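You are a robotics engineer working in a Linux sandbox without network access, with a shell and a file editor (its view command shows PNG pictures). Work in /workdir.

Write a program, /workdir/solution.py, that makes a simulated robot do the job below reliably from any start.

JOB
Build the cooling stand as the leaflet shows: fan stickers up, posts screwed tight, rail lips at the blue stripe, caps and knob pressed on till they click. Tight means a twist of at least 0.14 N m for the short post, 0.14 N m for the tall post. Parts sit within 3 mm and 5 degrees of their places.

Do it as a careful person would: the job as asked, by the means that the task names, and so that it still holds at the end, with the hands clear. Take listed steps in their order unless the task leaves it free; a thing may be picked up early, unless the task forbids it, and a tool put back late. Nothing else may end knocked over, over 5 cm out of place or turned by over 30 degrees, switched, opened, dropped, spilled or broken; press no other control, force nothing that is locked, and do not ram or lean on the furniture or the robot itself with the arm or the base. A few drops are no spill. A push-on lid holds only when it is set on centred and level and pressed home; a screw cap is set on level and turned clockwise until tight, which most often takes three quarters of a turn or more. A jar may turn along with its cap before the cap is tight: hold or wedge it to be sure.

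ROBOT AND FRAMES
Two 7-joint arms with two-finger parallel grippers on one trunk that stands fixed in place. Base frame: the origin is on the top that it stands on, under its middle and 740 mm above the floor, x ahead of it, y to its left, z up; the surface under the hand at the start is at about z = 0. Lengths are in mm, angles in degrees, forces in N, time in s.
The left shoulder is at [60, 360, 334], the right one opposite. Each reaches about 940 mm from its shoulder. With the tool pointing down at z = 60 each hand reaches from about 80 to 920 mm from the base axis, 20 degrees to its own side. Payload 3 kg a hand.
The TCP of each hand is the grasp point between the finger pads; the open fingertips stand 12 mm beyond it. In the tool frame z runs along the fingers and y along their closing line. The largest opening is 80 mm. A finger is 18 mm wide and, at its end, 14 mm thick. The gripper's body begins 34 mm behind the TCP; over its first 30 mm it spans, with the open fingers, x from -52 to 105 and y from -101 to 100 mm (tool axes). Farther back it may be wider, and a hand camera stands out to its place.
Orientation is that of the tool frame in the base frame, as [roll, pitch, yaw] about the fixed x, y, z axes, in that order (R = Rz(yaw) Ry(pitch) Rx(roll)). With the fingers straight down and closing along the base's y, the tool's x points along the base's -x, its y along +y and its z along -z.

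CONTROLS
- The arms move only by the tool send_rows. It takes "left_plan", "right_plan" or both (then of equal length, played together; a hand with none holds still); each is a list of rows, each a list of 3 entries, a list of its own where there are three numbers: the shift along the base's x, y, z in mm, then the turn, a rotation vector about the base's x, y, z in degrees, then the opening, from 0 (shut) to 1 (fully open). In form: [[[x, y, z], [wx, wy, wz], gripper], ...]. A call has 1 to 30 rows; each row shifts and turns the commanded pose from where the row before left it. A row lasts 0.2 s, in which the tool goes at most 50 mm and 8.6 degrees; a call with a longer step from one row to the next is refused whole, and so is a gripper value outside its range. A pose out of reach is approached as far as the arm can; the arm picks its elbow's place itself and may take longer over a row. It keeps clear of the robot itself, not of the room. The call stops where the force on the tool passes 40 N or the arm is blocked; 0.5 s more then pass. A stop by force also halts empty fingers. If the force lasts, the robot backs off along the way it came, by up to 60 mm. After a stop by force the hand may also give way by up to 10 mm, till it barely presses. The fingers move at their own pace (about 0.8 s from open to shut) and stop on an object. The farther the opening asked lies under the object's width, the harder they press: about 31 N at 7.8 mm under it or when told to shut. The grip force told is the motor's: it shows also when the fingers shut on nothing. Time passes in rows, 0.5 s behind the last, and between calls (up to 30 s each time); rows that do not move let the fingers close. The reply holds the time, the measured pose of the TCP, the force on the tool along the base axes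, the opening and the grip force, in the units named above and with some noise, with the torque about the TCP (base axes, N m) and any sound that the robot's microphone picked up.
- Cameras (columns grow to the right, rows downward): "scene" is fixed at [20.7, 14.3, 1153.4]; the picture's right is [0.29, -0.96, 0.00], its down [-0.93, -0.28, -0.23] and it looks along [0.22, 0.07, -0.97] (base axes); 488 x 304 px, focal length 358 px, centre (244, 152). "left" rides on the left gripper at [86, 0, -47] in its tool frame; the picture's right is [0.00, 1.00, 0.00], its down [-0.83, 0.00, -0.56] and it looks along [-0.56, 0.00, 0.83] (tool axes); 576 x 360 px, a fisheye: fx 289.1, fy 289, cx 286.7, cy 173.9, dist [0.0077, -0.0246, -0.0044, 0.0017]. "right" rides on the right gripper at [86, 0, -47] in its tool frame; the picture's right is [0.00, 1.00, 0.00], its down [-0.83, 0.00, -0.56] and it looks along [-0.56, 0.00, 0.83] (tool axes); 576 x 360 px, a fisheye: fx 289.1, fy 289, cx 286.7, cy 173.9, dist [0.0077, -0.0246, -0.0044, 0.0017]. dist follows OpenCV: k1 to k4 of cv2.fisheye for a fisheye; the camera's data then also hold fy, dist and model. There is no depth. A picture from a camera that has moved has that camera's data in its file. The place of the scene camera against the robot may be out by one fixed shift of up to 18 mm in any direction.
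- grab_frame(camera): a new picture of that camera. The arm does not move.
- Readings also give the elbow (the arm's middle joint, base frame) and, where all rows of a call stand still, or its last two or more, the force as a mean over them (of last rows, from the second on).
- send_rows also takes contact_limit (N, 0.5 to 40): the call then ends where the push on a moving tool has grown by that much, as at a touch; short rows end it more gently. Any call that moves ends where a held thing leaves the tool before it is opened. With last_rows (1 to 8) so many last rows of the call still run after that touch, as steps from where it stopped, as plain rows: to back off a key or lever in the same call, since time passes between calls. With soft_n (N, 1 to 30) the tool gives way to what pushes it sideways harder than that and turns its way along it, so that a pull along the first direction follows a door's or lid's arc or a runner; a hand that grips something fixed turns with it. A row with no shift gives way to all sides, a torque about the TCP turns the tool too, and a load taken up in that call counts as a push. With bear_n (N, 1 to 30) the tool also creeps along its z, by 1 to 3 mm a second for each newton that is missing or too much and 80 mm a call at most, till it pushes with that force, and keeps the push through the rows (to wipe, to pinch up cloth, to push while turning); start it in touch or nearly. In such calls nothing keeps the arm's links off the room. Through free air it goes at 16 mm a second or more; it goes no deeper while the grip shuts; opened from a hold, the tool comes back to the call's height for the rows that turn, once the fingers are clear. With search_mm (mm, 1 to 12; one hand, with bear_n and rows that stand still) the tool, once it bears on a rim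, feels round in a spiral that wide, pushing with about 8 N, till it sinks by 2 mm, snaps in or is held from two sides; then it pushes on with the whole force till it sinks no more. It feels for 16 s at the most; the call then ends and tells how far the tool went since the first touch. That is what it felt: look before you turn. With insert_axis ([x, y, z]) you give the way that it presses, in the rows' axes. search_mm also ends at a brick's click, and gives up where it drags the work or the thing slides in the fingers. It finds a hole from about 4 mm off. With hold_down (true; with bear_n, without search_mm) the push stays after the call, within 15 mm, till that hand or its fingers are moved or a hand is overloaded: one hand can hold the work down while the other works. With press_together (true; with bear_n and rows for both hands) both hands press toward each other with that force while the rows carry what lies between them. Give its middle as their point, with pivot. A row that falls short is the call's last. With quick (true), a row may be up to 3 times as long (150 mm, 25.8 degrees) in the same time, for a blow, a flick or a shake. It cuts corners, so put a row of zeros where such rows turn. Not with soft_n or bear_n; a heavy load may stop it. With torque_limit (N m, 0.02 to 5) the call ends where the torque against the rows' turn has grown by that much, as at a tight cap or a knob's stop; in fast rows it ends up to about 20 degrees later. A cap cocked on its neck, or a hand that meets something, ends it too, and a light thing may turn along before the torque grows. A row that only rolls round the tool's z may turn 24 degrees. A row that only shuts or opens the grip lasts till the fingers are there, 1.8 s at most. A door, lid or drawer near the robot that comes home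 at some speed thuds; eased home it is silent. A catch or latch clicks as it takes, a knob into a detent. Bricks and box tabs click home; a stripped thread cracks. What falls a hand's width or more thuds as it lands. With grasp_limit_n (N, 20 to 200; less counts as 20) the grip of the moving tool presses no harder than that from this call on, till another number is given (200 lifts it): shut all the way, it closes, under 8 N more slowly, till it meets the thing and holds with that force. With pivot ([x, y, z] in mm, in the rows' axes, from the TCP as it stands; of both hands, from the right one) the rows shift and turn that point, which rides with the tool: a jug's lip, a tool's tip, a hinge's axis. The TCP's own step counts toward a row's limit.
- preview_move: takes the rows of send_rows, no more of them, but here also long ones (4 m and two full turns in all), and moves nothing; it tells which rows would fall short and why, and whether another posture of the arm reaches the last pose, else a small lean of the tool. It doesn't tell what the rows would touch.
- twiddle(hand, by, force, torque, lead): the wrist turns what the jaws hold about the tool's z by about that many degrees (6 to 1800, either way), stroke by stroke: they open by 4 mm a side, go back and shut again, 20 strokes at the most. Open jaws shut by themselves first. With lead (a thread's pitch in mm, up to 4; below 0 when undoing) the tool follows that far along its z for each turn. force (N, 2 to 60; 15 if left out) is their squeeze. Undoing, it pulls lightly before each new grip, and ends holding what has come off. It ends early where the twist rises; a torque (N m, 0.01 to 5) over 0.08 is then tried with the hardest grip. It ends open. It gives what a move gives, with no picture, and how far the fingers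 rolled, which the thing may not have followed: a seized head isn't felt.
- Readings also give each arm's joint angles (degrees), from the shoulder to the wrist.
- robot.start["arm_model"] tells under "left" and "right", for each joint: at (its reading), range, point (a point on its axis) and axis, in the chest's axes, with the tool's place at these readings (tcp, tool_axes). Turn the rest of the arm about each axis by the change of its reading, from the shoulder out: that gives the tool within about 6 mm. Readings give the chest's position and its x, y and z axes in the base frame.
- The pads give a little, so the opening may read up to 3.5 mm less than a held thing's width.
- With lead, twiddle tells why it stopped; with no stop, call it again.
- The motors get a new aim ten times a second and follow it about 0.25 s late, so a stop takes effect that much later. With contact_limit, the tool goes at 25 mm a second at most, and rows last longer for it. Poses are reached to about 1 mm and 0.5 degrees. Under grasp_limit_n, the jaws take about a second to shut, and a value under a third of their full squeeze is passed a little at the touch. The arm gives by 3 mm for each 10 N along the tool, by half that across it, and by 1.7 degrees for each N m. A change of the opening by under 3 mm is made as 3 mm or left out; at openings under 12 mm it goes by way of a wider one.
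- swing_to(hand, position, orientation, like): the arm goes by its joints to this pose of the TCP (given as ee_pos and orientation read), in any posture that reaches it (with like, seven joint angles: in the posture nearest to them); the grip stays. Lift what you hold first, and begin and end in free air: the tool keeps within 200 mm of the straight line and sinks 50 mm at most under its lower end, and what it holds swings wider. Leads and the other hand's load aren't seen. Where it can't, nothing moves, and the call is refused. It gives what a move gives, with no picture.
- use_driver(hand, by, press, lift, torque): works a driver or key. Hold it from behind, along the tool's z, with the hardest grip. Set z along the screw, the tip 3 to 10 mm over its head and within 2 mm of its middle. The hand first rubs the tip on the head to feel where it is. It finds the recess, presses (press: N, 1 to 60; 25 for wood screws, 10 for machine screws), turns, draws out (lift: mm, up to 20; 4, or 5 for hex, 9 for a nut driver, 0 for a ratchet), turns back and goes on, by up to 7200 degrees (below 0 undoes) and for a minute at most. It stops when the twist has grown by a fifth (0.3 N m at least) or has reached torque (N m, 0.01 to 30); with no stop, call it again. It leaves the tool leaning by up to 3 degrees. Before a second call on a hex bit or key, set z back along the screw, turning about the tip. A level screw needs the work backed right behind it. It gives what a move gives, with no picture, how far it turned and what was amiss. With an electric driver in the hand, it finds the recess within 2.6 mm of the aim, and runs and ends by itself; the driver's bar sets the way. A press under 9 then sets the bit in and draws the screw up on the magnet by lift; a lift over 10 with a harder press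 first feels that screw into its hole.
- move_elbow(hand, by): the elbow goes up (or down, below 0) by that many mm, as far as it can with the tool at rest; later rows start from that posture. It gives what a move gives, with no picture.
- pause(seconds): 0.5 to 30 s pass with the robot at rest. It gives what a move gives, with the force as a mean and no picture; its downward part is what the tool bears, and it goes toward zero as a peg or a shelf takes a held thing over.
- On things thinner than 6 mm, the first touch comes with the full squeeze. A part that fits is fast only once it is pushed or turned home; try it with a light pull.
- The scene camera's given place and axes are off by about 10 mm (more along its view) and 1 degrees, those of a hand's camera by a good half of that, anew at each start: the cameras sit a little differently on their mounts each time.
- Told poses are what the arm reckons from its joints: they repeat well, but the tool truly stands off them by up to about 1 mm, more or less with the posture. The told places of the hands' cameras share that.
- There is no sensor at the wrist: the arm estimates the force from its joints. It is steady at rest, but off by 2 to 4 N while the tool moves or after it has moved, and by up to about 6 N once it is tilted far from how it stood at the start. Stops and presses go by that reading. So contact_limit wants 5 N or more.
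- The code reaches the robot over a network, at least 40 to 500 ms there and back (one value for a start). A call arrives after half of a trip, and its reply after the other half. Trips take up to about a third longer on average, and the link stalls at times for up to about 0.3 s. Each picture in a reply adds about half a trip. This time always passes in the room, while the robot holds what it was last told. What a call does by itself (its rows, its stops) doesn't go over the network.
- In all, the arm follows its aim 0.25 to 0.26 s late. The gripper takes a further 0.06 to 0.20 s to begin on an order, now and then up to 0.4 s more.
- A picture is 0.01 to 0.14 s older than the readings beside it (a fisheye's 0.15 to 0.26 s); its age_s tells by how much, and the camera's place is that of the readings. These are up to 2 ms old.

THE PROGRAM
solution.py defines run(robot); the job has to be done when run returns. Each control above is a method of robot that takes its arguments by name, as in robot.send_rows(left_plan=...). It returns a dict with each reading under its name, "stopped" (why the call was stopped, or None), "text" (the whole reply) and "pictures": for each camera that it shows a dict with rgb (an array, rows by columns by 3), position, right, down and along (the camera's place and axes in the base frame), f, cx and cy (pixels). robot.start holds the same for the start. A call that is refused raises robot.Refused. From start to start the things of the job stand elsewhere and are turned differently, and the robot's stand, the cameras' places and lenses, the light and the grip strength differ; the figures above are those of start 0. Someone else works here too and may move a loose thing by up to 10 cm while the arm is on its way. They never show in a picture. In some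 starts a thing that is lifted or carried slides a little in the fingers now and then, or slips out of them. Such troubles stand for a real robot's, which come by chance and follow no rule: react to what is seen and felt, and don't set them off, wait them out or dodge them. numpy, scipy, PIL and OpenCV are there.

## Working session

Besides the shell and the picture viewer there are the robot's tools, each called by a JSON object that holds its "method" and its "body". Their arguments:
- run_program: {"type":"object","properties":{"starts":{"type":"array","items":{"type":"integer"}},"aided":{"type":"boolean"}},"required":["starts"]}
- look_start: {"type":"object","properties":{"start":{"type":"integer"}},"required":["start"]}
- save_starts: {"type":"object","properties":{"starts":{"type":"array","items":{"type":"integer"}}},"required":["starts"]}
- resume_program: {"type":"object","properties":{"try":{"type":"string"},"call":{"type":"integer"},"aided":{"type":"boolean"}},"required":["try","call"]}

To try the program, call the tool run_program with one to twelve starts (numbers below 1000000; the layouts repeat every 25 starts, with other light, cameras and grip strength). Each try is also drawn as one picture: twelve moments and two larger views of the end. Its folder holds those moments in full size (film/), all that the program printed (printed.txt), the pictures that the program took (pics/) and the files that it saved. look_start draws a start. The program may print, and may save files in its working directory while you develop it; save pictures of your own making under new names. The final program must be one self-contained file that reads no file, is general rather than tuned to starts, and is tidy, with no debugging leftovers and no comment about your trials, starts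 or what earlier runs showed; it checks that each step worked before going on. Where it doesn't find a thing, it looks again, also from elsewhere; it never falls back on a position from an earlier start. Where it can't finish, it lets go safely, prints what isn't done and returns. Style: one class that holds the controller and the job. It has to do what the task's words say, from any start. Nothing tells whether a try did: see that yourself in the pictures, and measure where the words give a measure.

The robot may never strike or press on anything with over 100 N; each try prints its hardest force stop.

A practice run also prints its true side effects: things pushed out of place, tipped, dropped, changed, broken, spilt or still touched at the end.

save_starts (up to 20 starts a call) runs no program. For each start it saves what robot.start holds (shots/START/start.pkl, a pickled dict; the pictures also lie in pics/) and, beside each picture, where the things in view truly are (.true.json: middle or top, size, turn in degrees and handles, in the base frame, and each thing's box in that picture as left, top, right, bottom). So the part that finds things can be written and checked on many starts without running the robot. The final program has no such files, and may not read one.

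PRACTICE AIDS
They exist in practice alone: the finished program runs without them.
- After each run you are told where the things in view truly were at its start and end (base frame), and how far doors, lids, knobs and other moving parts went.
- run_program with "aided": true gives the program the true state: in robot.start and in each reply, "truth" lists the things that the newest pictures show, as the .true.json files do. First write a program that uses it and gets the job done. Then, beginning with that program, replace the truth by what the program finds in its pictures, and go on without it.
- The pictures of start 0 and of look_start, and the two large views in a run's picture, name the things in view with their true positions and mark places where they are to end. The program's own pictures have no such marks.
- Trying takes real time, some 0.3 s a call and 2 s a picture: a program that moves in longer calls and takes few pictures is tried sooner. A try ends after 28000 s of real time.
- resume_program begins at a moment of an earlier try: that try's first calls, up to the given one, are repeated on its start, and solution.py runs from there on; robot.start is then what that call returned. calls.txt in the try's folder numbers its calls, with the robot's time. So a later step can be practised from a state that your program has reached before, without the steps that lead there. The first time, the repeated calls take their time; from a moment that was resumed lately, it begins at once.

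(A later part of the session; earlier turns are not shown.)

```bash
cd /workdir && cat src/a_*.py src/b_*.py
```

```text
"""Builds the laptop cooling stand in the leaflet's order: fans, guards, caps, knob, posts, rails.

Lengths are in mm and angles in degrees. A pose is a 4 x 4 matrix. A solid is (pose, half size, round): a box, or a
cylinder about its own z. A part's frame lies in the middle of its underside, as it sits in the finished stand.
"""
import heapq
import itertools
from types import SimpleNamespace as Record

import cv2
import numpy as np
from numpy.linalg import inv, norm
from scipy.optimize import least_squares
from scipy.spatial.distance import cdist
from scipy.spatial.transform import Rotation

HANDS = ('left', 'right')
OTHER = {'left': 'right', 'right': 'left'}
STILL = [(np.zeros(3), np.zeros(3))]


# ---------------------------------------------------------------------------------------------------- geometry

def turn(axis, degrees):
    """Rotation matrices about a named axis, one for each angle."""
    angle = np.radians(np.asarray(degrees, float))
    i, j, k = np.roll([0, 1, 2], -'xyz'.index(axis))
    matrix = np.zeros(angle.shape + (3, 3))
    matrix[..., i, i] = 1
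    matrix[..., j, j] = matrix[..., k, k] = np.cos(angle)
    matrix[..., k, j] = np.sin(angle)
    matrix[..., j, k] = -np.sin(angle)
    return matrix


def frame(origin=(0, 0, 0), yaw=0, pitch=0, roll=0):
    pose = np.eye(4)
    pose[:3, :3] = turn('z', yaw) @ turn('y', pitch) @ turn('x', roll)
    pose[:3, 3] = origin
    return pose


def tool_frame(origin, yaw, tilt=0):
    """A tool pose with the fingers down. At yaw 0 its camera looks along +x; a positive tilt raises the camera."""
    return frame(origin, yaw, tilt + 180)


def carry(pose, points):
    return np.asarray(points, float) @ pose[:3, :3].T + pose[:3, 3]


def nudged(pose, shift, spin=(0, 0, 0)):
    """The pose shifted along the base axes and turned about its own origin by a rotation vector."""
    result = pose.copy()
    result[:3, :3] = cv2.Rodrigues(np.radians(spin))[0] @ pose[:3, :3]
    result[:3, 3] += shift
    return result


def raised(pose, height):
    return nudged(pose, (0, 0, height))


def difference(start, end):
    """The shift and the rotation vector that lead from one pose to another."""
    return end[:3, 3] - start[:3, 3], Rotation.from_matrix(end[:3, :3] @ start[:3, :3].T).as_rotvec(degrees=True)


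def heading(vector):
    return np.degrees(np.arctan2(vector[1], vector[0]))


def box(length, width, bottom, top, x=0, y=0):
    return frame((x, y, (bottom + top) / 2)), np.array([length, width, top - bottom]) / 2, False


def rod(diameter, bottom, top, x=0, y=0):
    return box(diameter, diameter, bottom, top, x, y)[:2] + (True,)


def placed(solids, pose):
    return [(pose @ own, half, is_round) for own, half, is_round in solids]


def in_solids(solids, points):
    """The points in each solid's own frame, and the solids' half sizes."""
    poses = np.array([solid[0] for solid in solids])
    axes = poses[:, :3, :3].transpose(1, 0, 2).reshape(3, -1)
    local = (points @ axes).reshape(points.shape[:-1] + (len(solids), 3))
    return local - np.einsum('ni,nij->nj', poses[:, :3, 3], poses[:, :3, :3]), np.array([solid[1] for solid in solids])


def distance(solids, points):
    """Signed distance from each point to the nearest solid."""
    if not solids:
        return np.full(points.shape[:-1], np.inf)
    local, half = in_solids(solids, points)
    is_round = np.array([solid[2] for solid in solids])
    x, y, z = np.moveaxis(np.abs(local), -1, 0)
    a, c = np.where(is_round, np.sqrt(x * x + y * y), x) - half[:, 0], z - half[:, 2]
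    b = np.where(is_round, -np.inf, y - half[:, 1])
    outside = np.sqrt(np.maximum(a, 0) ** 2 + np.maximum(b, 0) ** 2 + np.maximum(c, 0) ** 2)
    return (outside + np.minimum(np.maximum(np.maximum(a, b), c), 0)).min(-1)


def hidden(solids, eye, points, margin=0.0):
    """Which of the points the solids, grown by the margin, hide from the eye."""
    if not solids or not len(points):
        return np.zeros(len(points), bool)
    local, half = in_solids(solids, points)
    start, half = in_solids(solids, eye)[0], half + margin
    way = local - start + 1e-9
    is_round = np.array([solid[2] for solid in solids])
    near, far = (-np.sign(way) * half - start) / way, (np.sign(way) * half - start) / way
    a, b = (way[..., :2] ** 2).sum(-1), (way[..., :2] * start[:, :2]).sum(-1)
    square = b * b - a * ((start[:, :2] ** 2).sum(-1) - half[:, 0] ** 2)
    root = np.sign(square) * np.sqrt(np.abs(square))
    enter = np.where(is_round, (-b - root) / a, np.maximum(near[..., 0], near[..., 1]))
    leave = np.where(is_round, (-b + root) / a, np.minimum(far[..., 0], far[..., 1]))
    enter, leave = np.maximum(enter, near[..., 2]), np.minimum(leave, far[..., 2])
    return (np.maximum(enter, 0) < np.minimum(leave, 1)).any(-1)


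def corners(solid):
    """Points whose convex hull is the solid."""
    pose, half, is_round = solid
    angle = np.radians(np.arange(0, 360, 18))
    ring = np.c_[np.cos(angle), np.sin(angle)] if is_round else np.array([(1, 1), (-1, 1), (-1, -1), (1, -1)])
    return carry(pose, np.vstack([np.c_[ring, np.full(len(ring), side)] for side in (-1, 1)]) * half)


def spheres(*rows):
    """Rows of (xs, ys, zs, radius), each spread over all its combinations, as an array of x, y, z, radius."""
    return np.array([spot for row in rows for spot in itertools.product(*map(np.atleast_1d, row))], float)


# ---------------------------------------------------------------------------------------------------- the robot

SHOULDER = np.array([60.0, -360.0, 334.0])          # of the right arm; the left arm is its mirror image
MIRROR = np.array([1.0, -1.0, 1.0])
LINK_TWIST = (0, -90, 90, 90, -90, 90, 90)
LINK_OFFSET = np.array([[0, 0, 0], [0, 0, 0], [0, -316, 0], [82.5, 0, 0], [-82.5, 384, 0], [0, 0, 0], [88, 0, 0]])
JOINT_SIGN, JOINT_ZERO = np.array([1, 1, 1, -1, 1, -1, 1]), np.array([0, 0, 0, 0, 0, 180, 45])
TOOL_LENGTH, TOOL_TURN = 207, turn('z', 135)
HOME = np.array([0.0, -35.0, 0.0, 140.0, 0.0, 75.0, 0.0])
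LINK_SPHERES = (
    spheres((0, (-80, -30), 0, 58)),
    spheres((0, 0, (30, 80), 58), (0, (-70, -130, -190), 0, 60)),
    spheres((0, 0, -70, 60), (82, (20, 60), 0, 56)),
    spheres((0, 0, (20, 60), 56), (-82, (60, 110), 0, 58)),
    spheres((0, 0, -220, 55), (0, 52, -175, 45), (0, 85, (-125, -70), 36), (0, (30, 80), 0, 52)),
    spheres((0, 0, 9, 52), (88, (-20, 35), 0, 50)))
ARM_RADII = np.concatenate([link[:, 3] for link in LINK_SPHERES])
ARM_LINKS = np.concatenate([np.full(len(link), i) for i, link in enumerate(LINK_SPHERES)])
HAND_BODY = spheres(((-13, 13), np.linspace(-95, 95, 14), -41, 11), (0, np.linspace(-78, 78, 6), (-64, -88), 31),
                    (92, 0, -66, 22), (55, 0, -83, 14), (-47, (-11, 11), (-51, -76), 8),
                    (0, 0, (-135, -170), 49), (0, (-68, 68), -130, 28))
CAMERA_STAND = [rod(102, 0, 58), rod(60, 0, 90), box(190, 60, 82, 101, -26),
                (frame((-4, 0, 100), 0, -10) @ frame((0, 0, 450)), np.array([20, 20, 450.0]), True)]
ARM_BASE = {hand: [box(166, 190, 0, 30, -11, y), box(154, 150, 0, 140, -17, y), rod(150, 0, 145, 60, y),
                   rod(122, 0, 395, 60, y)] for hand, y in zip(HANDS, (360, -360))}
BASE_COLUMNS = [rod(150, 0, 145, 60, y) for y in (360, -360)]


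def link_turn(index, angle):
    return turn('x', LINK_TWIST[index]) @ turn('z', angle)


def arm_frames(hand, joints):
    """Origins and axes of the seven links and of the tool, for one posture or many."""
    angles = np.asarray(joints) * JOINT_SIGN + JOINT_ZERO
    origin, axes, links = SHOULDER + np.zeros(angles.shape[:-1] + (3,)), np.eye(3), []
    for i in range(7):
        origin, axes = origin + axes @ LINK_OFFSET[i], axes @ link_turn(i, angles[..., i])
        links.append((origin, axes))
    side = MIRROR if hand == 'left' else np.ones(3)
    links.append((origin + axes[..., 2] * TOOL_LENGTH, axes @ TOOL_TURN * side))
    return [(origin * side, axes * side[:, None]) for origin, axes in links]


def tool_pose(hand, joints):
    pose = np.eye(4)
    pose[:3, 3], pose[:3, :3] = arm_frames(hand, joints)[-1]
    return pose


def on_link(link, points):
    origin, axes = link
    return points[:, :3] @ np.swapaxes(axes, -1, -2) + origin[..., None, :]


def arm_points(links):
    return np.concatenate([on_link(link, shape) for link, shape in zip(links, LINK_SPHERES)], axis=-2)


def arm_spheres(hand, joints):
    """Middles and radii of spheres that cover an arm and its open hand."""
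    links, shape = arm_frames(hand, joints), np.vstack([HAND_BODY, spheres((0, (-40, 40), -10, 28))])
    return np.vstack([arm_points(links), on_link(links[-1], shape)]), np.r_[ARM_RADII, shape[:, 3]]


def parked(hand, spot):
    """A posture in which an arm leaves the most room for the other one to work at a spot."""
    away = spot[:2] * (MIRROR[:2] if hand == 'left' else 1) - SHOULDER[:2]
    if norm(away) > 340:
        return np.array([-15.0 if hand == 'left' else 0.0, -55, 0, 120, 0, 90, 0])
    bearing = 15 * np.round(heading(away) / 15)
    if hand == 'left' and bearing > 50:
        return np.array([bearing - 180, -10, 0, 110, 0, 80, 0])
    return np.array([np.clip(bearing, -15, 45 if hand == 'left' else 15), -65, 0, 110, 0, 90, 0])


def sphere_gap(points, radii, others, other_radii):
    """The least gap between each set of spheres and one other set."""
    gaps = cdist(points.reshape(-1, 3), others) - other_radii
    return (gaps.min(1).reshape(points.shape[:-1]) - radii).min(-1)


def finger_points(opening):
    """Small spheres over both fingers."""
    one = spheres(((-9, 0, 9), (0, 7, 14), (12, 3), 1), ((-9, 9), (0, 15), -6, 1), ((-6, 6), 19, (-17, -27), 8))
    one[:, 1] += opening / 2
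    return np.vstack([one, one * [1, -1, 1, 1]])


def finger_solids(opening):
    """What the hand hides from its own camera."""
    return [box(46, 206, -110, -33)] + [solid for side in (-1, 1) for solid in (
        box(18, 15, -8, 12, 0, side * (opening / 2 + 7.5)), box(22, 20, -22, -4, 0, side * (opening / 2 + 15)),
        box(22, 16, -34, -20, 0, side * (opening / 2 + 20)))]


def postures(hand, pose, limits, step=4.0):
    """The joint angles that give a tool pose, for a spread of angles of the last joint."""
    side = MIRROR if hand == 'left' else np.ones(3)
    tcp, axes = pose[:3, 3] * side, pose[:3, :3] * side * side[:, None]
    in_plane = heading(tcp - SHOULDER) - heading(axes[:, 1]) + 90
    last = np.arange(limits[6, 0] + (in_plane - limits[6, 0]) % step, limits[6, 1], step) + JOINT_ZERO[6]
    a7, branch = np.tile(last, 2), np.repeat([1, -1], len(last))
    link6 = axes @ TOOL_TURN.T @ link_turn(6, a7).transpose(0, 2, 1)
    wrist = tcp - TOOL_LENGTH * axes[:, 2] - link6 @ LINK_OFFSET[6] - SHOULDER
    upper, fore = np.hypot(316, 82.5), np.hypot(384, 82.5)
    with np.errstate(invalid='ignore'):
        elbow = np.arccos((upper ** 2 + fore ** 2 - (wrist ** 2).sum(1)) / (2 * upper * fore))
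        a4 = np.degrees(elbow + np.arctan2(316, 82.5) + np.arctan2(384, 82.5)) - 360
        in4 = np.array([82.5, 0, 316]) @ link_turn(3, a4) + LINK_OFFSET[4]
        in6 = np.einsum('ni,nij->nj', wrist, link6)
        a6 = np.degrees(np.arctan2(in6[:, 0], in6[:, 1]) + branch * np.arccos(in4[:, 1] / norm(in6[:, :2], axis=1)))
    link5 = link6 @ link_turn(5, a6).transpose(0, 2, 1)
    in5 = np.einsum('ni,nij->nj', wrist, link5) * np.sign(in4[:, :1])
    a5 = np.degrees(np.arctan2(-in5[:, 1], in5[:, 0]))
    link3 = link5 @ (link_turn(3, a4) @ link_turn(4, a5)).transpose(0, 2, 1)
    found = []
    for s in (1, -1):
        a1, a3 = np.arctan2(s * link3[:, 1, 2], s * link3[:, 0, 2]), np.arctan2(s * link3[:, 2, 1], -s * link3[:, 2, 0])
        shoulder = np.degrees([a1, s * np.arccos(np.clip(link3[:, 2, 2], -1, 1)), a3])
        found.append((np.c_[shoulder.T, a4, a5, a6 % 360, a7] - JOINT_ZERO) * JOINT_SIGN)
    found = np.vstack(found)
    return found[((found > limits[:, 0] + 3) & (found < limits[:, 1] - 3)).all(1)]


# ---------------------------------------------------------------------------------------------------- the parts

BEVEL = np.array([0.11, 0.11, 0.27])                # by this much the outline of a round part falls short of its size


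def outline(solid):
    """Samples of a solid's edges: rows of point, direction and the normals of the two faces that meet there."""
    pose, half, is_round = solid
    if is_round:
        half = half - BEVEL
        angle = np.radians(np.arange(0, 361, 6 if half[0] > 4 else 15))
        ring = half[0] * np.c_[np.cos(angle), np.sin(angle), 0 * angle]
    else:
        ring = np.array([(1, 1, 0), (-1, 1, 0), (-1, -1, 0), (1, -1, 0), (1, 1, 0)]) * half
    up = np.array([0, 0, 1.0])
    faces = np.cross(np.diff(ring, axis=0), up)
    rows = []
    for i, face in enumerate(faces):
        rows += [segment(ring[i] + side * half[2] * up, ring[i + 1] + side * half[2] * up, side * up, face)
                 for side in (-1, 1)]
        rows.append(segment(ring[i] - half[2] * up, ring[i] + half[2] * up, faces[i - 1], face, 1.5))
    rows = np.concatenate(rows) @ pose[:3, :3].T
    rows[:, 0] += pose[:3, 3]
    return rows


def segment(start, end, face=(0, 0, 1), other=(0, 0, 0), spacing=3.0):
    """Edge samples along a line. Without a second face it is a mark, seen wherever its face is."""
    start, way = np.array(start, float), np.subtract(end, start)
    count = int(np.ceil(norm(way) / spacing))
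    return np.array([(start + way * (i + 0.5) / count, way / norm(way), face, other) for i in range(count)], float)


def path(points, face=(0, 0, 1)):
    return np.concatenate([segment(start, end, face) for start, end in zip(points, points[1:])])


def circle(radius, x, y, z, up=1):
    """Edge samples round a hole or a mark in a face that looks up or down."""
    angle = np.linspace(0, 2 * np.pi, int(12 + 2 * radius), endpoint=False)
    return np.array([((x + radius * np.cos(a), y + radius * np.sin(a), z), (-np.sin(a), np.cos(a), 0), (0, 0, up),
                      (0, 0, 0)) for a in angle])


def inside(solid):
    """Points spread through a solid."""
    pose, half, is_round = solid
    spots = np.array(list(itertools.product(*[np.linspace(-0.6, 0.6, int(np.clip(size / 3, 3, 7))) for size in half])))
    return carry(pose, spots * half)


def model(colours, solids, marks=(), alike=360, hold=14):
    """A kind of part. It looks alike after a turn by `alike` degrees; `hold` is the TCP's height in a grip from above."""
    edges = [outline(solid) for solid in solids]
    owner = np.concatenate([np.full(len(rows), i) for i, rows in enumerate(edges)]
                           + [np.zeros(len(rows), int) for rows in marks])
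    return Record(colours=colours.split(), solids=solids, body=np.vstack([inside(solid) for solid in solids]), edges=np.concatenate(edges + list(marks)), owner=owner,
                  hull=np.vstack([corners(solid) for solid in solids]), size=2 * solids[0][1], round=solids[0][2],
                  turns=np.arange(0, 360, alike), hold=hold)


def corner_holes(z, up=1):
    return [circle(2.5, x, y, z, up) for x in (-20, 20) for y in (-20, 20)]


def rail_holes(z, up=1):
    return [circle(4.75, x, 0, z, up) for x in (-STUD_X, STUD_X)]


def post(colour, length):
    return model(colour, [rod(25, 0, length), rod(7.5, length, length + 9)], [circle(3.15, 0, 0, 0, -1)], 15, length - 5)


PLATE_TOP, PIN_TOP, STUD_TOP, SHAFT_TOP = 24, 54, 34, 37
FAN_X, STUD_X, STUD_Y = (-75, 0, 75), 128, 72
PINS = [(x + side * 20, side * 20) for x in FAN_X for side in (-1, 1)]
STUDS = [(x, y) for y in (-STUD_Y, STUD_Y) for x in (-STUD_X, STUD_X)]
STRIPE = [(-100, -93, 24), (100, -93, 24), (100, -85, 24), (-100, -85, 24), (-100, -93, 24)]
RIM = [(-149.6, -94.6, 23.8), (149.6, -94.6, 23.8), (149.6, 94.6, 23.8), (-149.6, 94.6, 23.8), (-149.6, -94.6, 23.8)]
MODELS = {
    'plate': model('grey', [box(300, 190, 18, PLATE_TOP)], [circle(22, x, 0, 24) for x in FAN_X] + [path(STRIPE), path(RIM)]),
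    'fan': model('black orange', [box(50, 50, 0, 15)],
                 [circle(9, 0, 0, 15), circle(23, 0, 0, 15)] + corner_holes(15) + corner_holes(0, -1), 90),
    'guard': model('grey', [box(50, 50, 0, 8)], [circle(22.5, 0, 0, 8)] + corner_holes(8) + corner_holes(0, -1), 90),
    'cap': model('red', [rod(12, 0, 13)], alike=15),
    'knob': model('orange', [rod(20, 0, 16)], alike=15),
    'short post': post('blue', 42),
    'tall post': post('black', 66),
    'lipped rail': model('blue', [box(290, 24, 0, 14), box(36, 4, 14, 28, -90, -10), box(36, 4, 14, 28, 90, -10)],
                         rail_holes(14)),
    'plain rail': model('black', [box(290, 24, 0, 14)], rail_holes(14), 180),
}
PLATE_PARTS = ([rod(4, PLATE_TOP, PIN_TOP, *spot) for spot in PINS] + [rod(6, PLATE_TOP, SHAFT_TOP, STUD_X, 0)]
               + [rod(6, PLATE_TOP, STUD_TOP, *spot) for spot in STUDS])
LEAFLET_BULK = [(frame(roll=60) @ frame((0, 153, -30)), np.array([215, 157, 35.0]), False), box(430, 125, 0, 220, 0, 160)]
FINGER_ROOM, HOVER = 5, 60
TILTS = ((0,), (15, -15), (30, -30), (45,), (55, -32))
FLIPS = ((-32, 58), (50, -40))                      # tilts of the hand that turn a part through a right angle
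STROKE = range(15, 121, 15)
TIGHT, ATTEMPTS, DOWN = 0.14, 7, [0, 0, -1]


def seats():
    """The places on the plate in the leaflet's order, each with the height of what the part is threaded onto."""
    rows = ([('fan', (x, 0, 24), PIN_TOP) for x in FAN_X] + [('guard', (x, 0, 39), PIN_TOP) for x in FAN_X]
            + [('cap', (x, y, 47), PIN_TOP) for x, y in PINS] + [('knob', (STUD_X, 0, 25.5), SHAFT_TOP)]
            + [('short post' if y < 0 else 'tall post', (x, y, 24), STUD_TOP) for x, y in STUDS]
            + [('lipped rail', (0, -STUD_Y, 66), 75), ('plain rail', (0, STUD_Y, 90), 99)])
    return [Record(kind=kind, pose=frame(spot), depth=top - spot[2], lift=max(top, PIN_TOP) - spot[2] + 30,
                   proud=6.5 if 'post' in kind else 3.5 if kind in ('cap', 'knob') else 2.5,
                   screwed='post' in kind, pressed=kind in ('cap', 'knob'), part=None, done=False)
            for kind, spot, top in rows]


def resting_poses(kind):
    """For each way in which a part may lie, its poses at all headings, with its middle over the origin."""
    model = MODELS[kind]
    step = 2 if model.size[0] > 100 else 15
    groups = [[frame(yaw=yaw) for yaw in range(0, min(360 // len(model.turns), 180), step)]]
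    if 'post' in kind:
        groups.append([frame(yaw=yaw, pitch=90) for yaw in range(0, 360, step)])
    return [[nudged(pose, -middle(model, pose)) for pose in poses] for poses in groups]


def upright(pose):
    return pose[2, 2] > 0.9


def middle(model, pose):
    return (pose @ model.solids[0][0])[:3, 3]


def resting(model, pose, floor=0.0):
    """The pose lowered onto a level surface."""
    return raised(pose, floor + 0.3 - carry(pose, model.hull)[:, 2].min())


def headroom(tilt):
    """How high over a level surface the TCP of a tilted hand has to stay."""
    return np.interp(tilt, (-45, -32, -15, 0, 15, 45, 52, 60), (33.5, 17.3, 16, 14, 16, 17, 18.5, 24))


def tilt_of(tool):
    return np.degrees(np.arctan2(tool[2, 0], -tool[2, 2]))


def release_pose(rest, grip):
    """The part's pose when it is let go: at rest, unless the hand cannot come down that far."""
    tool = rest @ grip
    return raised(rest, max(headroom(tilt_of(tool)) - tool[2, 3], 0))


def span(model, grip):
    """How wide the part is between the fingers."""
    return np.ptp(carry(inv(grip), model.hull)[:, 1])


def grips(model, pose, tilt, after):
    """Tool poses in the part's frame that take it where it rests with one tilt and can set it down with another."""
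    hull, side, level = carry(pose, model.hull), np.sign(after - tilt), abs(pose[2, 2]) > 0.7
    centre, floor, top = middle(model, pose), hull[:, 2].min(), hull[:, 2].max()
    height = floor + max(model.hold if upright(pose) else centre[2] - floor, headroom(tilt))
    if height - 14.5 > (centre[2] - 3 if model.round and not level else top - 5):
        return []
    if level:
        yaws, half = heading(pose[:, 0]) + np.arange(0, 360, 15 if model.round else 90), model.size[0] / 2
    else:
        yaws = heading(pose[:, 2]) + (np.array([90 + 90 * side]) if side else np.arange(0, 360, 90))
        half = model.size[2] / 2
    along = -side * np.clip(headroom(after) + 1 - half, 0, half - 1)
    if not side and tilt in TILTS[-1]:
        along = np.sign(tilt) * min(0.72 * min(half, model.size[0] / 2) + 1, 19)
    found = []
    for yaw in yaws:
        tool = tool_frame(np.r_[centre[:2], height] + along * turn('z', yaw)[:, 0], yaw, tilt)
        across = carry(inv(tool), hull)[:, 1]
        if np.ptp(across) < 76:
            found.append(inv(pose) @ tool @ frame((0, (across.min() + across.max()) / 2, 0)))
    return found
```

```bash
cd /workdir && cat src/c_*.py
```

```text
# ---------------------------------------------------------------------------------------------------- pictures

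MAP_CORNER, MAP_SIZE, MAP_STEP = np.array([-80.0, -900.0]), (420, 900), 2.0
SURVEY = {'left': ((220, 540), (450, 500), (450, 150), (220, 100)),
          'right': ((220, -430), (450, -430), (450, -80), (220, -80))}
SURVEY_SHIFTS = ((0, 0), (0, 0), (-60, 60), (40, -70), (-60, -70), (40, 60))
COLOURS = ('green', 'grey', 'black', 'red', 'orange', 'blue')


def viewpoint(target, yaw, tilt, away):
    """The tool pose from which the hand's camera looks at a target from some way off."""
    pose = tool_frame(target, yaw, tilt)
    return pose @ frame(-np.array([86, 0, -47]) - away * np.array([-0.56, 0, 0.83]))


def project(view, local):
    """Pixels of points that are given in the fisheye camera's own frame."""
    radius = np.hypot(local[..., 0], local[..., 1]) + 1e-9
    angle = np.arctan2(radius, local[..., 2])
    bent = angle * np.polyval([*view.dist[::-1], 1], angle * angle) / radius
    return local[..., :2] * bent[..., None] * view.focal + view.centre


def in_picture(view, pixels, border=4):
    size = np.array(view.rgb.shape[1::-1])
    return ((pixels > border) & (pixels < size - border)).all(-1) & (norm(pixels - view.centre, axis=-1) < 290 - border)


def in_sight(view, points, blockers=()):
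    """The pixels of points in the base frame, and which of them the camera sees."""
    pixels = project(view, carry(inv(view.camera), points))
    seen = in_picture(view, pixels)
    seen[seen] = ~hidden(view.blockers + list(blockers), view.camera[:3, 3], points[seen], 1.0)
    return pixels, seen


def sample(image, pixels, how=cv2.INTER_LINEAR):
    spots = pixels.reshape(len(pixels), -1, 2).astype(np.float32)
    return cv2.remap(image, spots, None, how).reshape(pixels.shape[:-1] + image.shape[2:])


def blurred(image, width):
    return cv2.GaussianBlur(image, (0, 0), width)


def ramp(values, zero, one):
    return np.clip((values - zero) / (one - zero), 0, 1)


def tints(rgb, blur):
    """Greenness, warmth and lightness of each pixel. Shade changes only the last, sunlight hardly the first."""
    red, green, blue = np.moveaxis(np.log(blurred(rgb, blur) + 6), -1, 0)
    return np.dstack([green - (red + blue) / 2, red - blue, (red + green + blue) / 3])


def table_tint(view):
    """The tints of the table in a picture that shows mostly table."""
    pixels, seen = in_sight(view, np.array(list(itertools.product(range(0, 700, 12), range(-540, 560, 12), [0.0]))))
    values = sample(tints(view.rgb, 2), pixels[seen])
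    return np.median(values[values[:, 0] > np.percentile(values[:, 0], 45)], axis=0)


def colour_maps(rgb, table):
    """How much each pixel belongs to each of the COLOURS, judged against the table."""
    greenness, warmth, light = np.moveaxis(tints(rgb, 0.9) - table.astype(np.float32), -1, 0)
    plain = ramp(warmth, -0.55, -0.3) * ramp(warmth, 0.75, 0.45)
    green = plain * ramp(greenness, -0.065, -0.03)
    weight = (blurred(green, 1.5) > 0.8) + np.float32(1e-3)
    shade = light - blurred(light * weight, 15) / blurred(weight, 15)
    neutral, dark = plain * ramp(greenness, -0.32, -0.22), ramp(shade, -0.25, -0.55)
    black = neutral * np.maximum(dark * (1 - green), ramp(shade, -0.7, -1.0))
    return dict(green=np.maximum(green - black, 0), grey=neutral * (1 - green) * (1 - dark), black=black,
                red=ramp(greenness, -0.2, -0.34) * ramp(warmth, 0.15, 0.4), blue=ramp(warmth, -0.3, -0.65),
                orange=ramp(greenness, -0.28, -0.16) * ramp(warmth, 0.7, 1.0))


def top_view(views, height):
    """The colours of a level plane on the map's grid, drawn from the views that look down on it most steeply."""
    grid = np.full(MAP_SIZE + (3,), float(height))
    grid[..., :2] = MAP_CORNER + MAP_STEP * np.moveaxis(np.indices(MAP_SIZE), 0, -1)
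    total, colours = np.full(MAP_SIZE, 1e-6, np.float32), dict.fromkeys(COLOURS, 0)
    for view in views:
        coarse = grid[1::3, 1::3].reshape(-1, 3)
        ray = view.camera[:3, 3] - coarse
        weight = in_sight(view, coarse)[1] * ramp(ray[:, 2] / norm(ray, axis=1), 0.4, 1) ** 4 * 400 / norm(ray, axis=1)
        weight = cv2.erode(weight.reshape(MAP_SIZE[0] // 3, -1).astype(np.float32), None)
        weight, pixels = cv2.resize(weight, MAP_SIZE[::-1]), project(view, carry(inv(view.camera), grid))
        total += weight
        colours = {name: colours[name] + weight * sample(view.colours[name], pixels) for name in COLOURS}
    return {name: colours[name] / (total + 1e-3) for name in COLOURS}


def cover(solids, grown=0, corner=MAP_CORNER, size=MAP_SIZE):
    """A map of the ground that the solids cover."""
    mask = np.ones(size, np.uint8)
    for solid in solids:
        cells = (corners(solid)[:, :2] - corner) / MAP_STEP
        cv2.fillConvexPoly(mask, cv2.convexHull(np.int32(16 * cells[:, ::-1])), 0, shift=4)
    return (cv2.distanceTransform(mask, cv2.DIST_L2, 3) * MAP_STEP <= grown).astype(np.float32)


def stencil(solids, pose, grown=0):
    """The same as a small map round the origin."""
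    half = int(max(np.abs(corners(solid)[:, :2]).max() for solid in placed(solids, pose)) / MAP_STEP) + 14
    return cover(placed(solids, pose), grown, -half * MAP_STEP, (2 * half + 1,) * 2)


def mean_under(colour, mask):
    return cv2.filter2D(colour, -1, mask / mask.sum(), borderType=cv2.BORDER_CONSTANT)


def best_places(poses, match, count, apart):
    """The best few places for any of the poses, as (score, pose). match(pose) rates every cell of the map."""
    scores = np.array([match(pose) for pose in poses])
    best, places = scores.max(0), []
    for _ in range(count):
        cell = np.unravel_index(best.argmax(), MAP_SIZE)
        pose = nudged(poses[scores[(..., *cell)].argmax()], (*MAP_CORNER + MAP_STEP * np.array(cell), 0))
        places.append((float(best[cell]), pose))
        cv2.circle(best, (int(cell[1]), int(cell[0])), int(apart / MAP_STEP), -1, -1)
    return places


def altered(pose, x, pivot=None):
    """The pose moved by three shifts and three turns, along the axes of a pivot frame or else of its own."""
    pivot = pose if pivot is None else pivot
    return pivot @ nudged(np.eye(4), x[:3], x[3:6]) @ inv(pivot) @ pose


def seen_edges(view, camera, model, pose, blockers):
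    """The model's edge samples that the camera sees as outline or marks."""
    edges, eye = model.edges, carry(inv(pose), camera[:3, 3])
    facing = np.einsum('nkj,nj->nk', edges[:, 2:], eye - edges[:, 0]) > 0
    shown = facing[:, 0] != facing[:, 1]
    for i, solid in enumerate(model.solids):
        others = shown & (model.owner != i)
        shown[others] = ~hidden([solid], eye, edges[others, 0], 0.3)
    edges = edges[shown]
    edges = edges[in_picture(view, project(view, carry(inv(camera) @ pose, edges[:, 0])))]
    return edges[~hidden(view.blockers + list(blockers), camera[:3, 3], carry(pose, edges[:, 0]), 1.0)]


def edge_pixels(view, relative, edges):
    """Where the edge samples lie in the picture, and which way they run there."""
    pixels = project(view, carry(relative, edges[:, 0]))
    along = project(view, carry(relative, edges[:, 0] + 0.1 * edges[:, 1])) - pixels
    return pixels, along / (norm(along, axis=1, keepdims=True) + 1e-9)


def find_edges(view, relative, edges, reach):
    """Looks across each edge sample for a step in the picture. Gives its pixel, the way across, and if it was found."""
    pixels, along = edge_pixels(view, relative, edges)
    across = along[:, ::-1] * [1, -1]
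    steps = np.arange(-reach - 1.5, reach + 1.6, 0.5)
    spots = (pixels[:, None, None] + steps[:, None, None] * across[:, None, None]
             + np.array([-1.5, -0.5, 0.5, 1.5])[:, None] * along[:, None, None])
    strip = sample(view.rgb, spots, cv2.INTER_CUBIC).mean(2)
    slope, steps = norm(strip[:, 3:] - strip[:, :-3], axis=2), steps[:-3] + 0.75
    peaks = (slope[:, 1:-1] >= slope[:, :-2]) & (slope[:, 1:-1] >= slope[:, 2:])
    best = (slope[:, 1:-1] * peaks * np.exp(-0.5 * (steps[1:-1] / reach) ** 2)).argmax(1)
    rows = np.arange(len(edges))
    before, top, after = (slope[rows, best + k] for k in range(3))
    offset = steps[best + 1] + np.clip(0.25 * (before - after) / (before - 2 * top + after - 1e-9), -0.5, 0.5)
    return pixels + offset[:, None] * across, across, peaks[rows, best] & (top > 7)


def gradients(rgb):
    """The products xx, xy and yy of the picture's gradient, summed over its channels."""
    dx, dy = (cv2.Sobel(blurred(rgb, 0.7), -1, *order) / 8 for order in ((1, 0), (0, 1)))
    return np.dstack([(dx * dx).sum(2), (dx * dy).sum(2), (dy * dy).sum(2)])


def vote(views, model, scene, spread, blockers):
    """Rough numbers for fit_edges, by trial: those that lay the model's edges on the sharpest steps."""
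    x, chance = np.zeros(len(spread)), np.random.default_rng(0)
    for width in (1, 0.35, 0.12):
        moves = np.vstack([0 * x, chance.normal(0, width, (1500, len(x)))])
        votes = [np.zeros((1, len(moves)))]
        for view in views:
            camera, pose = scene(x, view)
            edges = seen_edges(view, camera, model, pose, blockers)
            edges = edges[::1 + len(edges) // 200]
            if not len(edges):
                continue
            pixels, along = edge_pixels(view, inv(camera) @ pose, edges)
            slopes = np.stack([100 * (project(view, carry(np.linalg.solve(*scene(x + step / 100, view)), edges[:, 0]))
                                      - pixels) for step in np.diag(spread)], axis=1)
            blur = np.clip(0.15 * width * np.sqrt((slopes ** 2).sum((1, 2)).mean()), 0.3, 4)
            products = sample(blurred(view.gradients, blur), pixels[:, None] + moves @ slopes)
            u, v = along.T
            across, lengthwise = (np.sqrt(np.abs(products @ weights.T[..., None]))[..., 0] for weights in (
                np.array([v * v, -2 * u * v, u * u]), np.array([u * u, 2 * u * v, v * v])))
            strength = np.maximum(across - 0.7 * lengthwise, 0)
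            votes.append(strength / (strength + 3))
        away = ((x / np.maximum(spread, 1e-9) + moves) ** 2).sum(1)
        x = x + moves[(np.vstack(votes).mean(0) - 0.003 * away).argmax()] * spread
    return x


def fit_edges(views, model, scene, spread, blockers=(), reaches=None):
    """Finds the numbers x for which the model's edges fall on those of the pictures.

    scene(x, view) gives the poses of the camera and of the model, and spread how far each number may be from zero.
    The fit starts from a vote, or else from zero with the given reaches in pixels.
    The result holds x, how unsure each number is, the share of the edges in view that matched, and their count.
    """
    def misses(values):
        return np.concatenate([((project(view, carry(np.linalg.solve(*scene(values, view)), points)) - pixels)
                                * across).sum(1) for view, points, pixels, across in matches])

    spread = np.asarray(spread, float)
    free = np.diag(spread)[spread > 0]
    x = 0 * spread if reaches else vote(views, model, scene, spread, blockers)
    for reach in reaches or (3, 2, 2):
        matches, count = [], 0
        for view in views:
            camera, pose = scene(x, view)
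            edges = seen_edges(view, camera, model, pose, blockers)
            if len(edges):
                pixels, across, found = find_edges(view, inv(camera) @ pose, edges, reach)
                matches.append((view, edges[found, 0], pixels[found], across[found]))
                count += len(edges)
        if not count:
            return Record(x=0 * x, doubt=spread, share=0.0, count=0)
        miss = misses(x)
        slopes = np.stack([(misses(x + 0.01 * step) - miss) / 0.01 for step in free], axis=1)
        here, move, scale = x[spread > 0] / spread[spread > 0], np.zeros(len(free)), max(reach / 4, 0.4)
        for softness in (3, 2, 1.5, 1, 1, 1):
            weights = 1 / (1 + ((miss + slopes @ move) / (softness * scale)) ** 2) / (3 * scale) ** 2
            certainty = slopes.T @ (slopes * weights[:, None]) + np.eye(len(free))
            move = -np.linalg.solve(certainty, slopes.T @ (weights * miss) + here)
        x = x + move @ free
    return Record(x=x, doubt=np.sqrt(np.diag(inv(certainty))) @ free, share=(np.abs(misses(x)) < 1).sum() / count,
                  count=count)


def filled(views, model, pose, blockers=()):
    """The share of the model's body in view that shows its colours."""
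    values = []
    for view in views:
        pixels, seen = in_sight(view, carry(pose, model.body), blockers)
        if seen.any():
            values.append(sum(sample(view.colours[name], pixels[seen]) for name in model.colours))
    return float(np.minimum(np.concatenate(values), 1).mean()) if values else 0.0


def planar(model, pose, doubt):
    """The spread for a part that has only been shifted and turned on what it lies on."""
    spin = 0 if model.round and abs(pose[2, 2]) > 0.9 else np.degrees(doubt / max(model.size.max() / 2, 15))
    return doubt, doubt, 0, 0, 0, spin


def fit_pose(views, model, pose, spread, pivot=None, blockers=()):
    """Fits a model near a pose; the spread is along the pivot's axes, by default those of the base at its middle."""
    pivot = frame(middle(model, pose)) if pivot is None else pivot
    fit = fit_edges(views, model, lambda x, view: (view.camera, altered(pose, x, pivot)), spread, blockers)
    fit.pose = altered(pose, fit.x, pivot)
    fit.filled = filled(views, model, fit.pose, blockers)
    fit.score = fit.share * fit.filled
    return fit
```

```bash
cd /workdir && cat src/d_*.py
```

```text
class Trouble(Exception):
    """A step could not be carried out."""


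class StandBuilder:
    """Drives both arms, keeps track of where things are, and builds the stand."""

    def __init__(self, robot):
        self.robot = robot
        self.now = dict(robot.start)
        self.limits = np.array(robot.start['arm_model']['right']['range'])
        self.jaws = {hand: 1.0 for hand in HANDS}
        self.mount = {}
        self.held = {hand: None for hand in HANDS}
        self.plate = None
        self.leaflet = None
        self.edges = -540, 540
        self.clicked = False
        self.parts = []
        self.seats = seats()
        self.clutter = []
        self.lens = {}
        self.tint = {}
        self.stances = {}
        self.shunned = []
        self.taken_spots = []

    # ------------------------------------------------------------------------------------------ readings and rows

    def pose(self, hand):
        roll, pitch, yaw = self.now[hand + '_orientation']
        return frame(self.now[hand + '_ee_pos'], yaw, pitch, roll)

    def joints(self, hand):
        return np.array(self.now[hand + '_joint angles'])

    def opening(self, hand):
        return self.now[hand + '_gripper_width']

    def note(self, reply):
        """Takes in the robot's reply to a move. Tells whether the move ran to its end."""
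        self.now = reply
        self.clicked |= 'heard' in reply['text'] and 'snap' in reply['text'].split('heard')[1].split('\n')[0]
        for hand, part in self.held.items():
            if part is not None and self.opening(hand) < part.width - 6:
                self.held[hand] = None
                raise Trouble(f'the {part.kind} slipped out of the {hand} hand')
        return not reply['stopped'] and 'out of reach' not in reply['text']

    def plan(self, hand, rows):
        return {hand + '_plan': [[shift.tolist(), spin.tolist(), self.jaws[hand]] for shift, spin in rows]}

    def send(self, hand, rows, **options):
        """Plays rows of (shift, spin). Tells whether nothing stopped them."""
        return all(self.note(self.robot.send_rows(**self.plan(hand, rows[i:i + 30]), **options))
                   for i in range(0, len(rows), 30))

    def rows_to(self, hand, goal, step):
        shift, spin = difference(self.pose(hand), goal)
        count = int(max(1, np.ceil(norm(shift) / step), np.ceil(norm(spin) / 8)))
        return [(shift / count, spin / count)] * count

    def glide(self, hand, goal, tries=3):
        """Goes straight to a pose through free air, and corrects until the measured pose is there."""
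        for _ in range(tries):
            if not self.send(hand, self.rows_to(hand, goal, 20) + STILL):
                raise Trouble(f'the {hand} hand was held up')
            if max(map(norm, difference(self.pose(hand), goal))) < 0.25:
                return

    def lower(self, hand, goal, step):
        """Feels its way down to a pose. Gives the height by which the hand stays above it."""
        for _ in range(3):
            before = self.pose(hand)[2, 3]
            if self.send(hand, self.rows_to(hand, goal, step) + STILL, contact_limit=10):
                break
            if before - self.pose(hand)[2, 3] < 1.5:
                break
        return self.pose(hand)[2, 3] - goal[2, 3]

    def rise(self, hand, height=HOVER):
        self.glide(hand, raised(self.pose(hand), height), 1)

    def allows(self, hand, rows):
        """Whether the robot can play the rows in full."""
        return 'fall short' not in self.robot.preview_move(**self.plan(hand, rows))['text']

    def grip(self, hand, width):
        self.jaws[hand] = float(np.clip(width / 80, 0, 1))
        self.send(hand, STILL)

    # ------------------------------------------------------------------------------------------ keeping clear

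    def room(self):
        """The walls and the leaflet. Until the leaflet is found, the whole back of the table counts as taken."""
        walls = [box(3000, 200, 0, 2000, 0, self.edges[0] - 135), box(200, 3000, 0, 2000, 890)]
        if self.leaflet is not None:
            return walls + placed(LEAFLET_BULK, self.leaflet)
        return walls + [solid for y in (-400, 0, 400) for solid in placed(LEAFLET_BULK, frame((470, y, 0), -90))]

    def things(self, without=()):
        """The plate and the parts that are not in a hand."""
        solids = [solid for part in self.parts if not any(part is other for other in (*without, *self.held.values()))
                  for solid in placed(part.model.solids, part.pose)]
        if self.plate is not None:
            solids += placed(MODELS['plate'].solids + PLATE_PARTS, self.plate)
        return solids + self.clutter

    def arm_gap(self, hand, links, other_joints):
        """How far the arm's links stay from the room, from the robot and from the things on the table."""
        points = arm_points(links)
        far = ARM_LINKS >= 3
        heights = points[..., 2] - ARM_RADII
        gaps = [(distance(self.room() + CAMERA_STAND + ARM_BASE[OTHER[hand]], points) - ARM_RADII).min(-1),
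                (distance(ARM_BASE[hand], points[:, far]) - ARM_RADII[far]).min(-1), heights.min(-1) - 30,
                sphere_gap(points, ARM_RADII, *arm_spheres(OTHER[hand], other_joints)) - 10]
        if heights.min() < 140:
            gaps.append((distance(self.things(), points[:, far]) - ARM_RADII[far]).min(-1))
        return np.minimum.reduce(gaps)

    def self_gap(self, links, shape):
        """How far the wrist, the hand and its load stay from the shoulder and the upper arm."""
        points = arm_points(links)
        outer = np.concatenate([points[:, -5:], on_link(links[-1], shape)], axis=1)
        inner = ARM_LINKS <= 1
        gaps = norm(outer[:, :, None] - points[:, None, inner], axis=-1) - ARM_RADII[inner]
        return (gaps.min(2) - np.r_[ARM_RADII[-5:], shape[:, 3]]).min(1)

    def hand_gap(self, hand, points, radii, other_joints, without=()):
        """How far spheres on the hand stay from everything but the table."""
        fixed = self.room() + CAMERA_STAND + ARM_BASE['left'] + ARM_BASE['right']
        return np.minimum.reduce([(distance(self.things(without), points) - radii).min(-1),
                                  (distance(fixed, points) - radii).min(-1) - 4,
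                                  (distance(BASE_COLUMNS, points) - np.where(radii > 4, radii + 28, 0)).min(-1),
                                  sphere_gap(points, radii, *arm_spheres(OTHER[hand], other_joints)) - 10])

    def strain(self, hand, joints):
        """What speaks against each posture: joints near their ends, an elbow swung out, a singular arm, little room."""
        links = arm_frames(hand, joints)
        gap = np.minimum(self.arm_gap(hand, links, parked(OTHER[hand], links[-1][0][0])),
                         self.self_gap(links, HAND_BODY[-7:]))
        spare = np.minimum(joints - self.limits[:, 0], self.limits[:, 1] - joints)
        jacobian = np.stack([np.c_[np.cross(axes[..., 2], links[-1][0] - origin) / 300, axes[..., 2]]
                             for origin, axes in links[:7]], axis=1)
        weakest = np.linalg.svd(jacobian, compute_uv=False)[:, -1]
        cost = ((np.maximum(25 - spare, 0) / 12) ** 2).sum(1) + (0.15 / weakest) ** 2 + (joints[:, 2] / 70) ** 2 \
            + (joints[:, 4] / 130) ** 2 + (np.maximum(45 - gap, 0) / 25) ** 2
        return np.where(gap > 5, cost, np.inf)

    def reach(self, hand, poses):
        """The best posture in which to begin a straight run through the poses, and its cost."""
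        first = track = cost = None
        for pose in poses:
            joints = postures(hand, pose, self.limits)
            if not len(joints):
                return np.inf, None
            strain = self.strain(hand, joints)
            if first is None:
                first, track, cost = joints, joints, strain
                continue
            jumps = cdist(track, joints)
            nearest = jumps.argmin(1)
            track, cost = joints[nearest], np.maximum(cost, strain[nearest]) + (jumps.min(1) / 50) ** 4
        cost = cost + np.abs(first - self.joints(hand)).max(1) / 400
        return (cost.min(), first[cost.argmin()]) if cost.min() < 25 else (np.inf, None)

    def way_gaps(self, hand, joints, other=None):
        """The least gap of arm, hand and load in each of the postures."""
        shape = np.vstack([HAND_BODY, finger_points(self.opening(hand))[::3]])
        part = self.held[hand]
        if part is not None:
            edge = part.model.edges[:, 0]
            load = carry(part.grasp, edge[np.linspace(0, len(edge) - 1, 60).astype(int)])
            shape = np.vstack([shape, np.c_[load, np.full(len(load), 2)]])
        links = arm_frames(hand, joints)
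        points, other = on_link(links[-1], shape), self.joints(OTHER[hand]) if other is None else other
        return np.minimum.reduce([self.arm_gap(hand, links, other) + 10, self.self_gap(links, shape) + 10,
                                  self.hand_gap(hand, points, shape[:, 3], other),
                                  (points[..., 2] - shape[:, 3]).min(1) - 10])

    def way_is_clear(self, hand, start, end):
        """Whether a swing of all joints from one posture to another keeps clear; near its ends it may be as tight."""
        joints = np.linspace(start, end, int(np.abs(end - start).max() / 4) + 3)
        gaps, share = self.way_gaps(hand, joints), np.linspace(0, 1, len(joints))
        wanted = np.minimum(22, np.minimum(gaps[0] + 60 * share, gaps[-1] + 60 * (1 - share)) - 6)
        return bool((gaps >= np.maximum(wanted, min(gaps[0], gaps[-1], 2) - 1)).all())

    def stops(self, hand, start, goal):
        """Postures that a way may pass through: above its ends, drawn back over the base, and scattered between."""
        stops = []
        for end in (start, goal):
            pose = tool_pose(hand, end)
            outward = (pose[:3, 3] - SHOULDER * (MIRROR if hand == 'left' else 1)) * [1, 1, 0]
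            for out, up in ((0, 70), (0, 180), (60, 60), (130, 130), (-110, 110)):
                above = postures(hand, nudged(pose, out * outward / norm(outward) + [0, 0, up]), self.limits)
                if len(above):
                    stops.append(above[norm(above - end, axis=1).argmin()])
        drawn = [np.r_[np.clip(mix[0] + mix[2], -20, 50), HOME[1:6], mix[6]] for mix in np.linspace(start, goal, 3)]
        drawn += [np.r_[end[0], np.clip(end[1], -60, -10), end[2], 125, end[4], 80, end[6]] for end in (start, goal)]
        stops += drawn + [(stop + end) / 2 for stop in drawn for end in (start, goal)]
        yield stops
        chance = np.random.default_rng(0)
        scattered = np.array(stops)[chance.integers(len(stops), size=80)] + chance.normal(0, 20, (80, 7))
        yield stops + list(np.clip(scattered, self.limits[:, 0] + 6, self.limits[:, 1] - 6))

    def route(self, hand, goal):
        """Postures that lead to the goal by clear swings, or None."""
        start = self.joints(hand)
        if self.way_is_clear(hand, start, goal):
            return [goal]
        wanted = np.clip(self.way_gaps(hand, np.array([start, goal])).min(), 12, 25)
        for stops in self.stops(hand, start, goal):
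            stops = [start, goal] + list(np.array(stops)[self.way_gaps(hand, np.array(stops)) >= wanted])
            queue, done = [(0.0, 0.0, [0])], set()
            while queue:
                _, length, way = heapq.heappop(queue)
                if way[-1] in done or (len(way) > 1 and not self.way_is_clear(hand, stops[way[-2]], stops[way[-1]])):
                    continue
                if way[-1] == 1:
                    return [stops[i] for i in way[1:]]
                done.add(way[-1])
                for i in set(range(len(stops))) - done:
                    longer = length + 15 + norm(stops[i] - stops[way[-1]])
                    heapq.heappush(queue, (longer + 1.5 * norm(stops[i] - goal) + 15 * (i != 1), longer, way + [i]))
        return None

    def swing(self, hand, goal, splits=3):
        """Swings to a posture, in halves where the tool would stray far from the straight line."""
        start = self.joints(hand)
        tcp = arm_frames(hand, np.linspace(start, goal, 13))[-1][0]
        stray = norm(tcp - np.linspace(tcp[0], tcp[-1], 13), axis=1).max()
        if not splits or (stray < 130 and tcp[:, 2].min() > min(tcp[0, 2], tcp[-1, 2]) - 30):
            pose = tool_pose(hand, goal)
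            angles = Rotation.from_matrix(pose[:3, :3]).as_euler('xyz', degrees=True)
            try:
                reply = self.robot.swing_to(hand=hand, position=pose[:3, 3].tolist(), orientation=angles.tolist(),
                                            like=goal.tolist())
            except self.robot.Refused as refusal:
                if not splits:
                    raise Trouble(f'the {hand} arm would not swing: {refusal}')
            else:
                if not self.note(reply):
                    raise Trouble(f'the {hand} arm was stopped on its way')
                return
        self.swing(hand, (start + goal) / 2, splits - 1)
        self.swing(hand, goal, splits - 1)

    def follow(self, hand, goal):
        way = self.route(hand, goal)
        if way is None:
            raise Trouble(f'the {hand} arm finds no clear way')
        for stop in way:
            self.swing(hand, stop)

    def travel(self, hand, goal):
        """Takes the other arm out of the way, then swings to a posture."""
        other, spot = OTHER[hand], tool_pose(hand, goal)[:3, 3]
        rest = parked(other, spot)
        if np.abs(self.joints(other) - rest).max() > 8:
            if self.route(other, rest) is None:
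                self.follow(hand, parked(hand, np.array([400, 0])))
            self.follow(other, rest)
        self.follow(hand, goal)

    def visit(self, hand, poses):
        """Travels to the easiest of the poses. Tells whether one could be reached."""
        options = [self.reach(hand, [pose]) for pose in poses]
        for _, joints in sorted((option for option in options if option[1] is not None), key=lambda o: o[0]):
            rest = parked(OTHER[hand], tool_pose(hand, joints)[:3, 3])
            if self.way_gaps(hand, joints[None], rest)[0] > 15:
                try:
                    self.travel(hand, joints)
                    return True
                except Trouble:
                    continue
        return False
```

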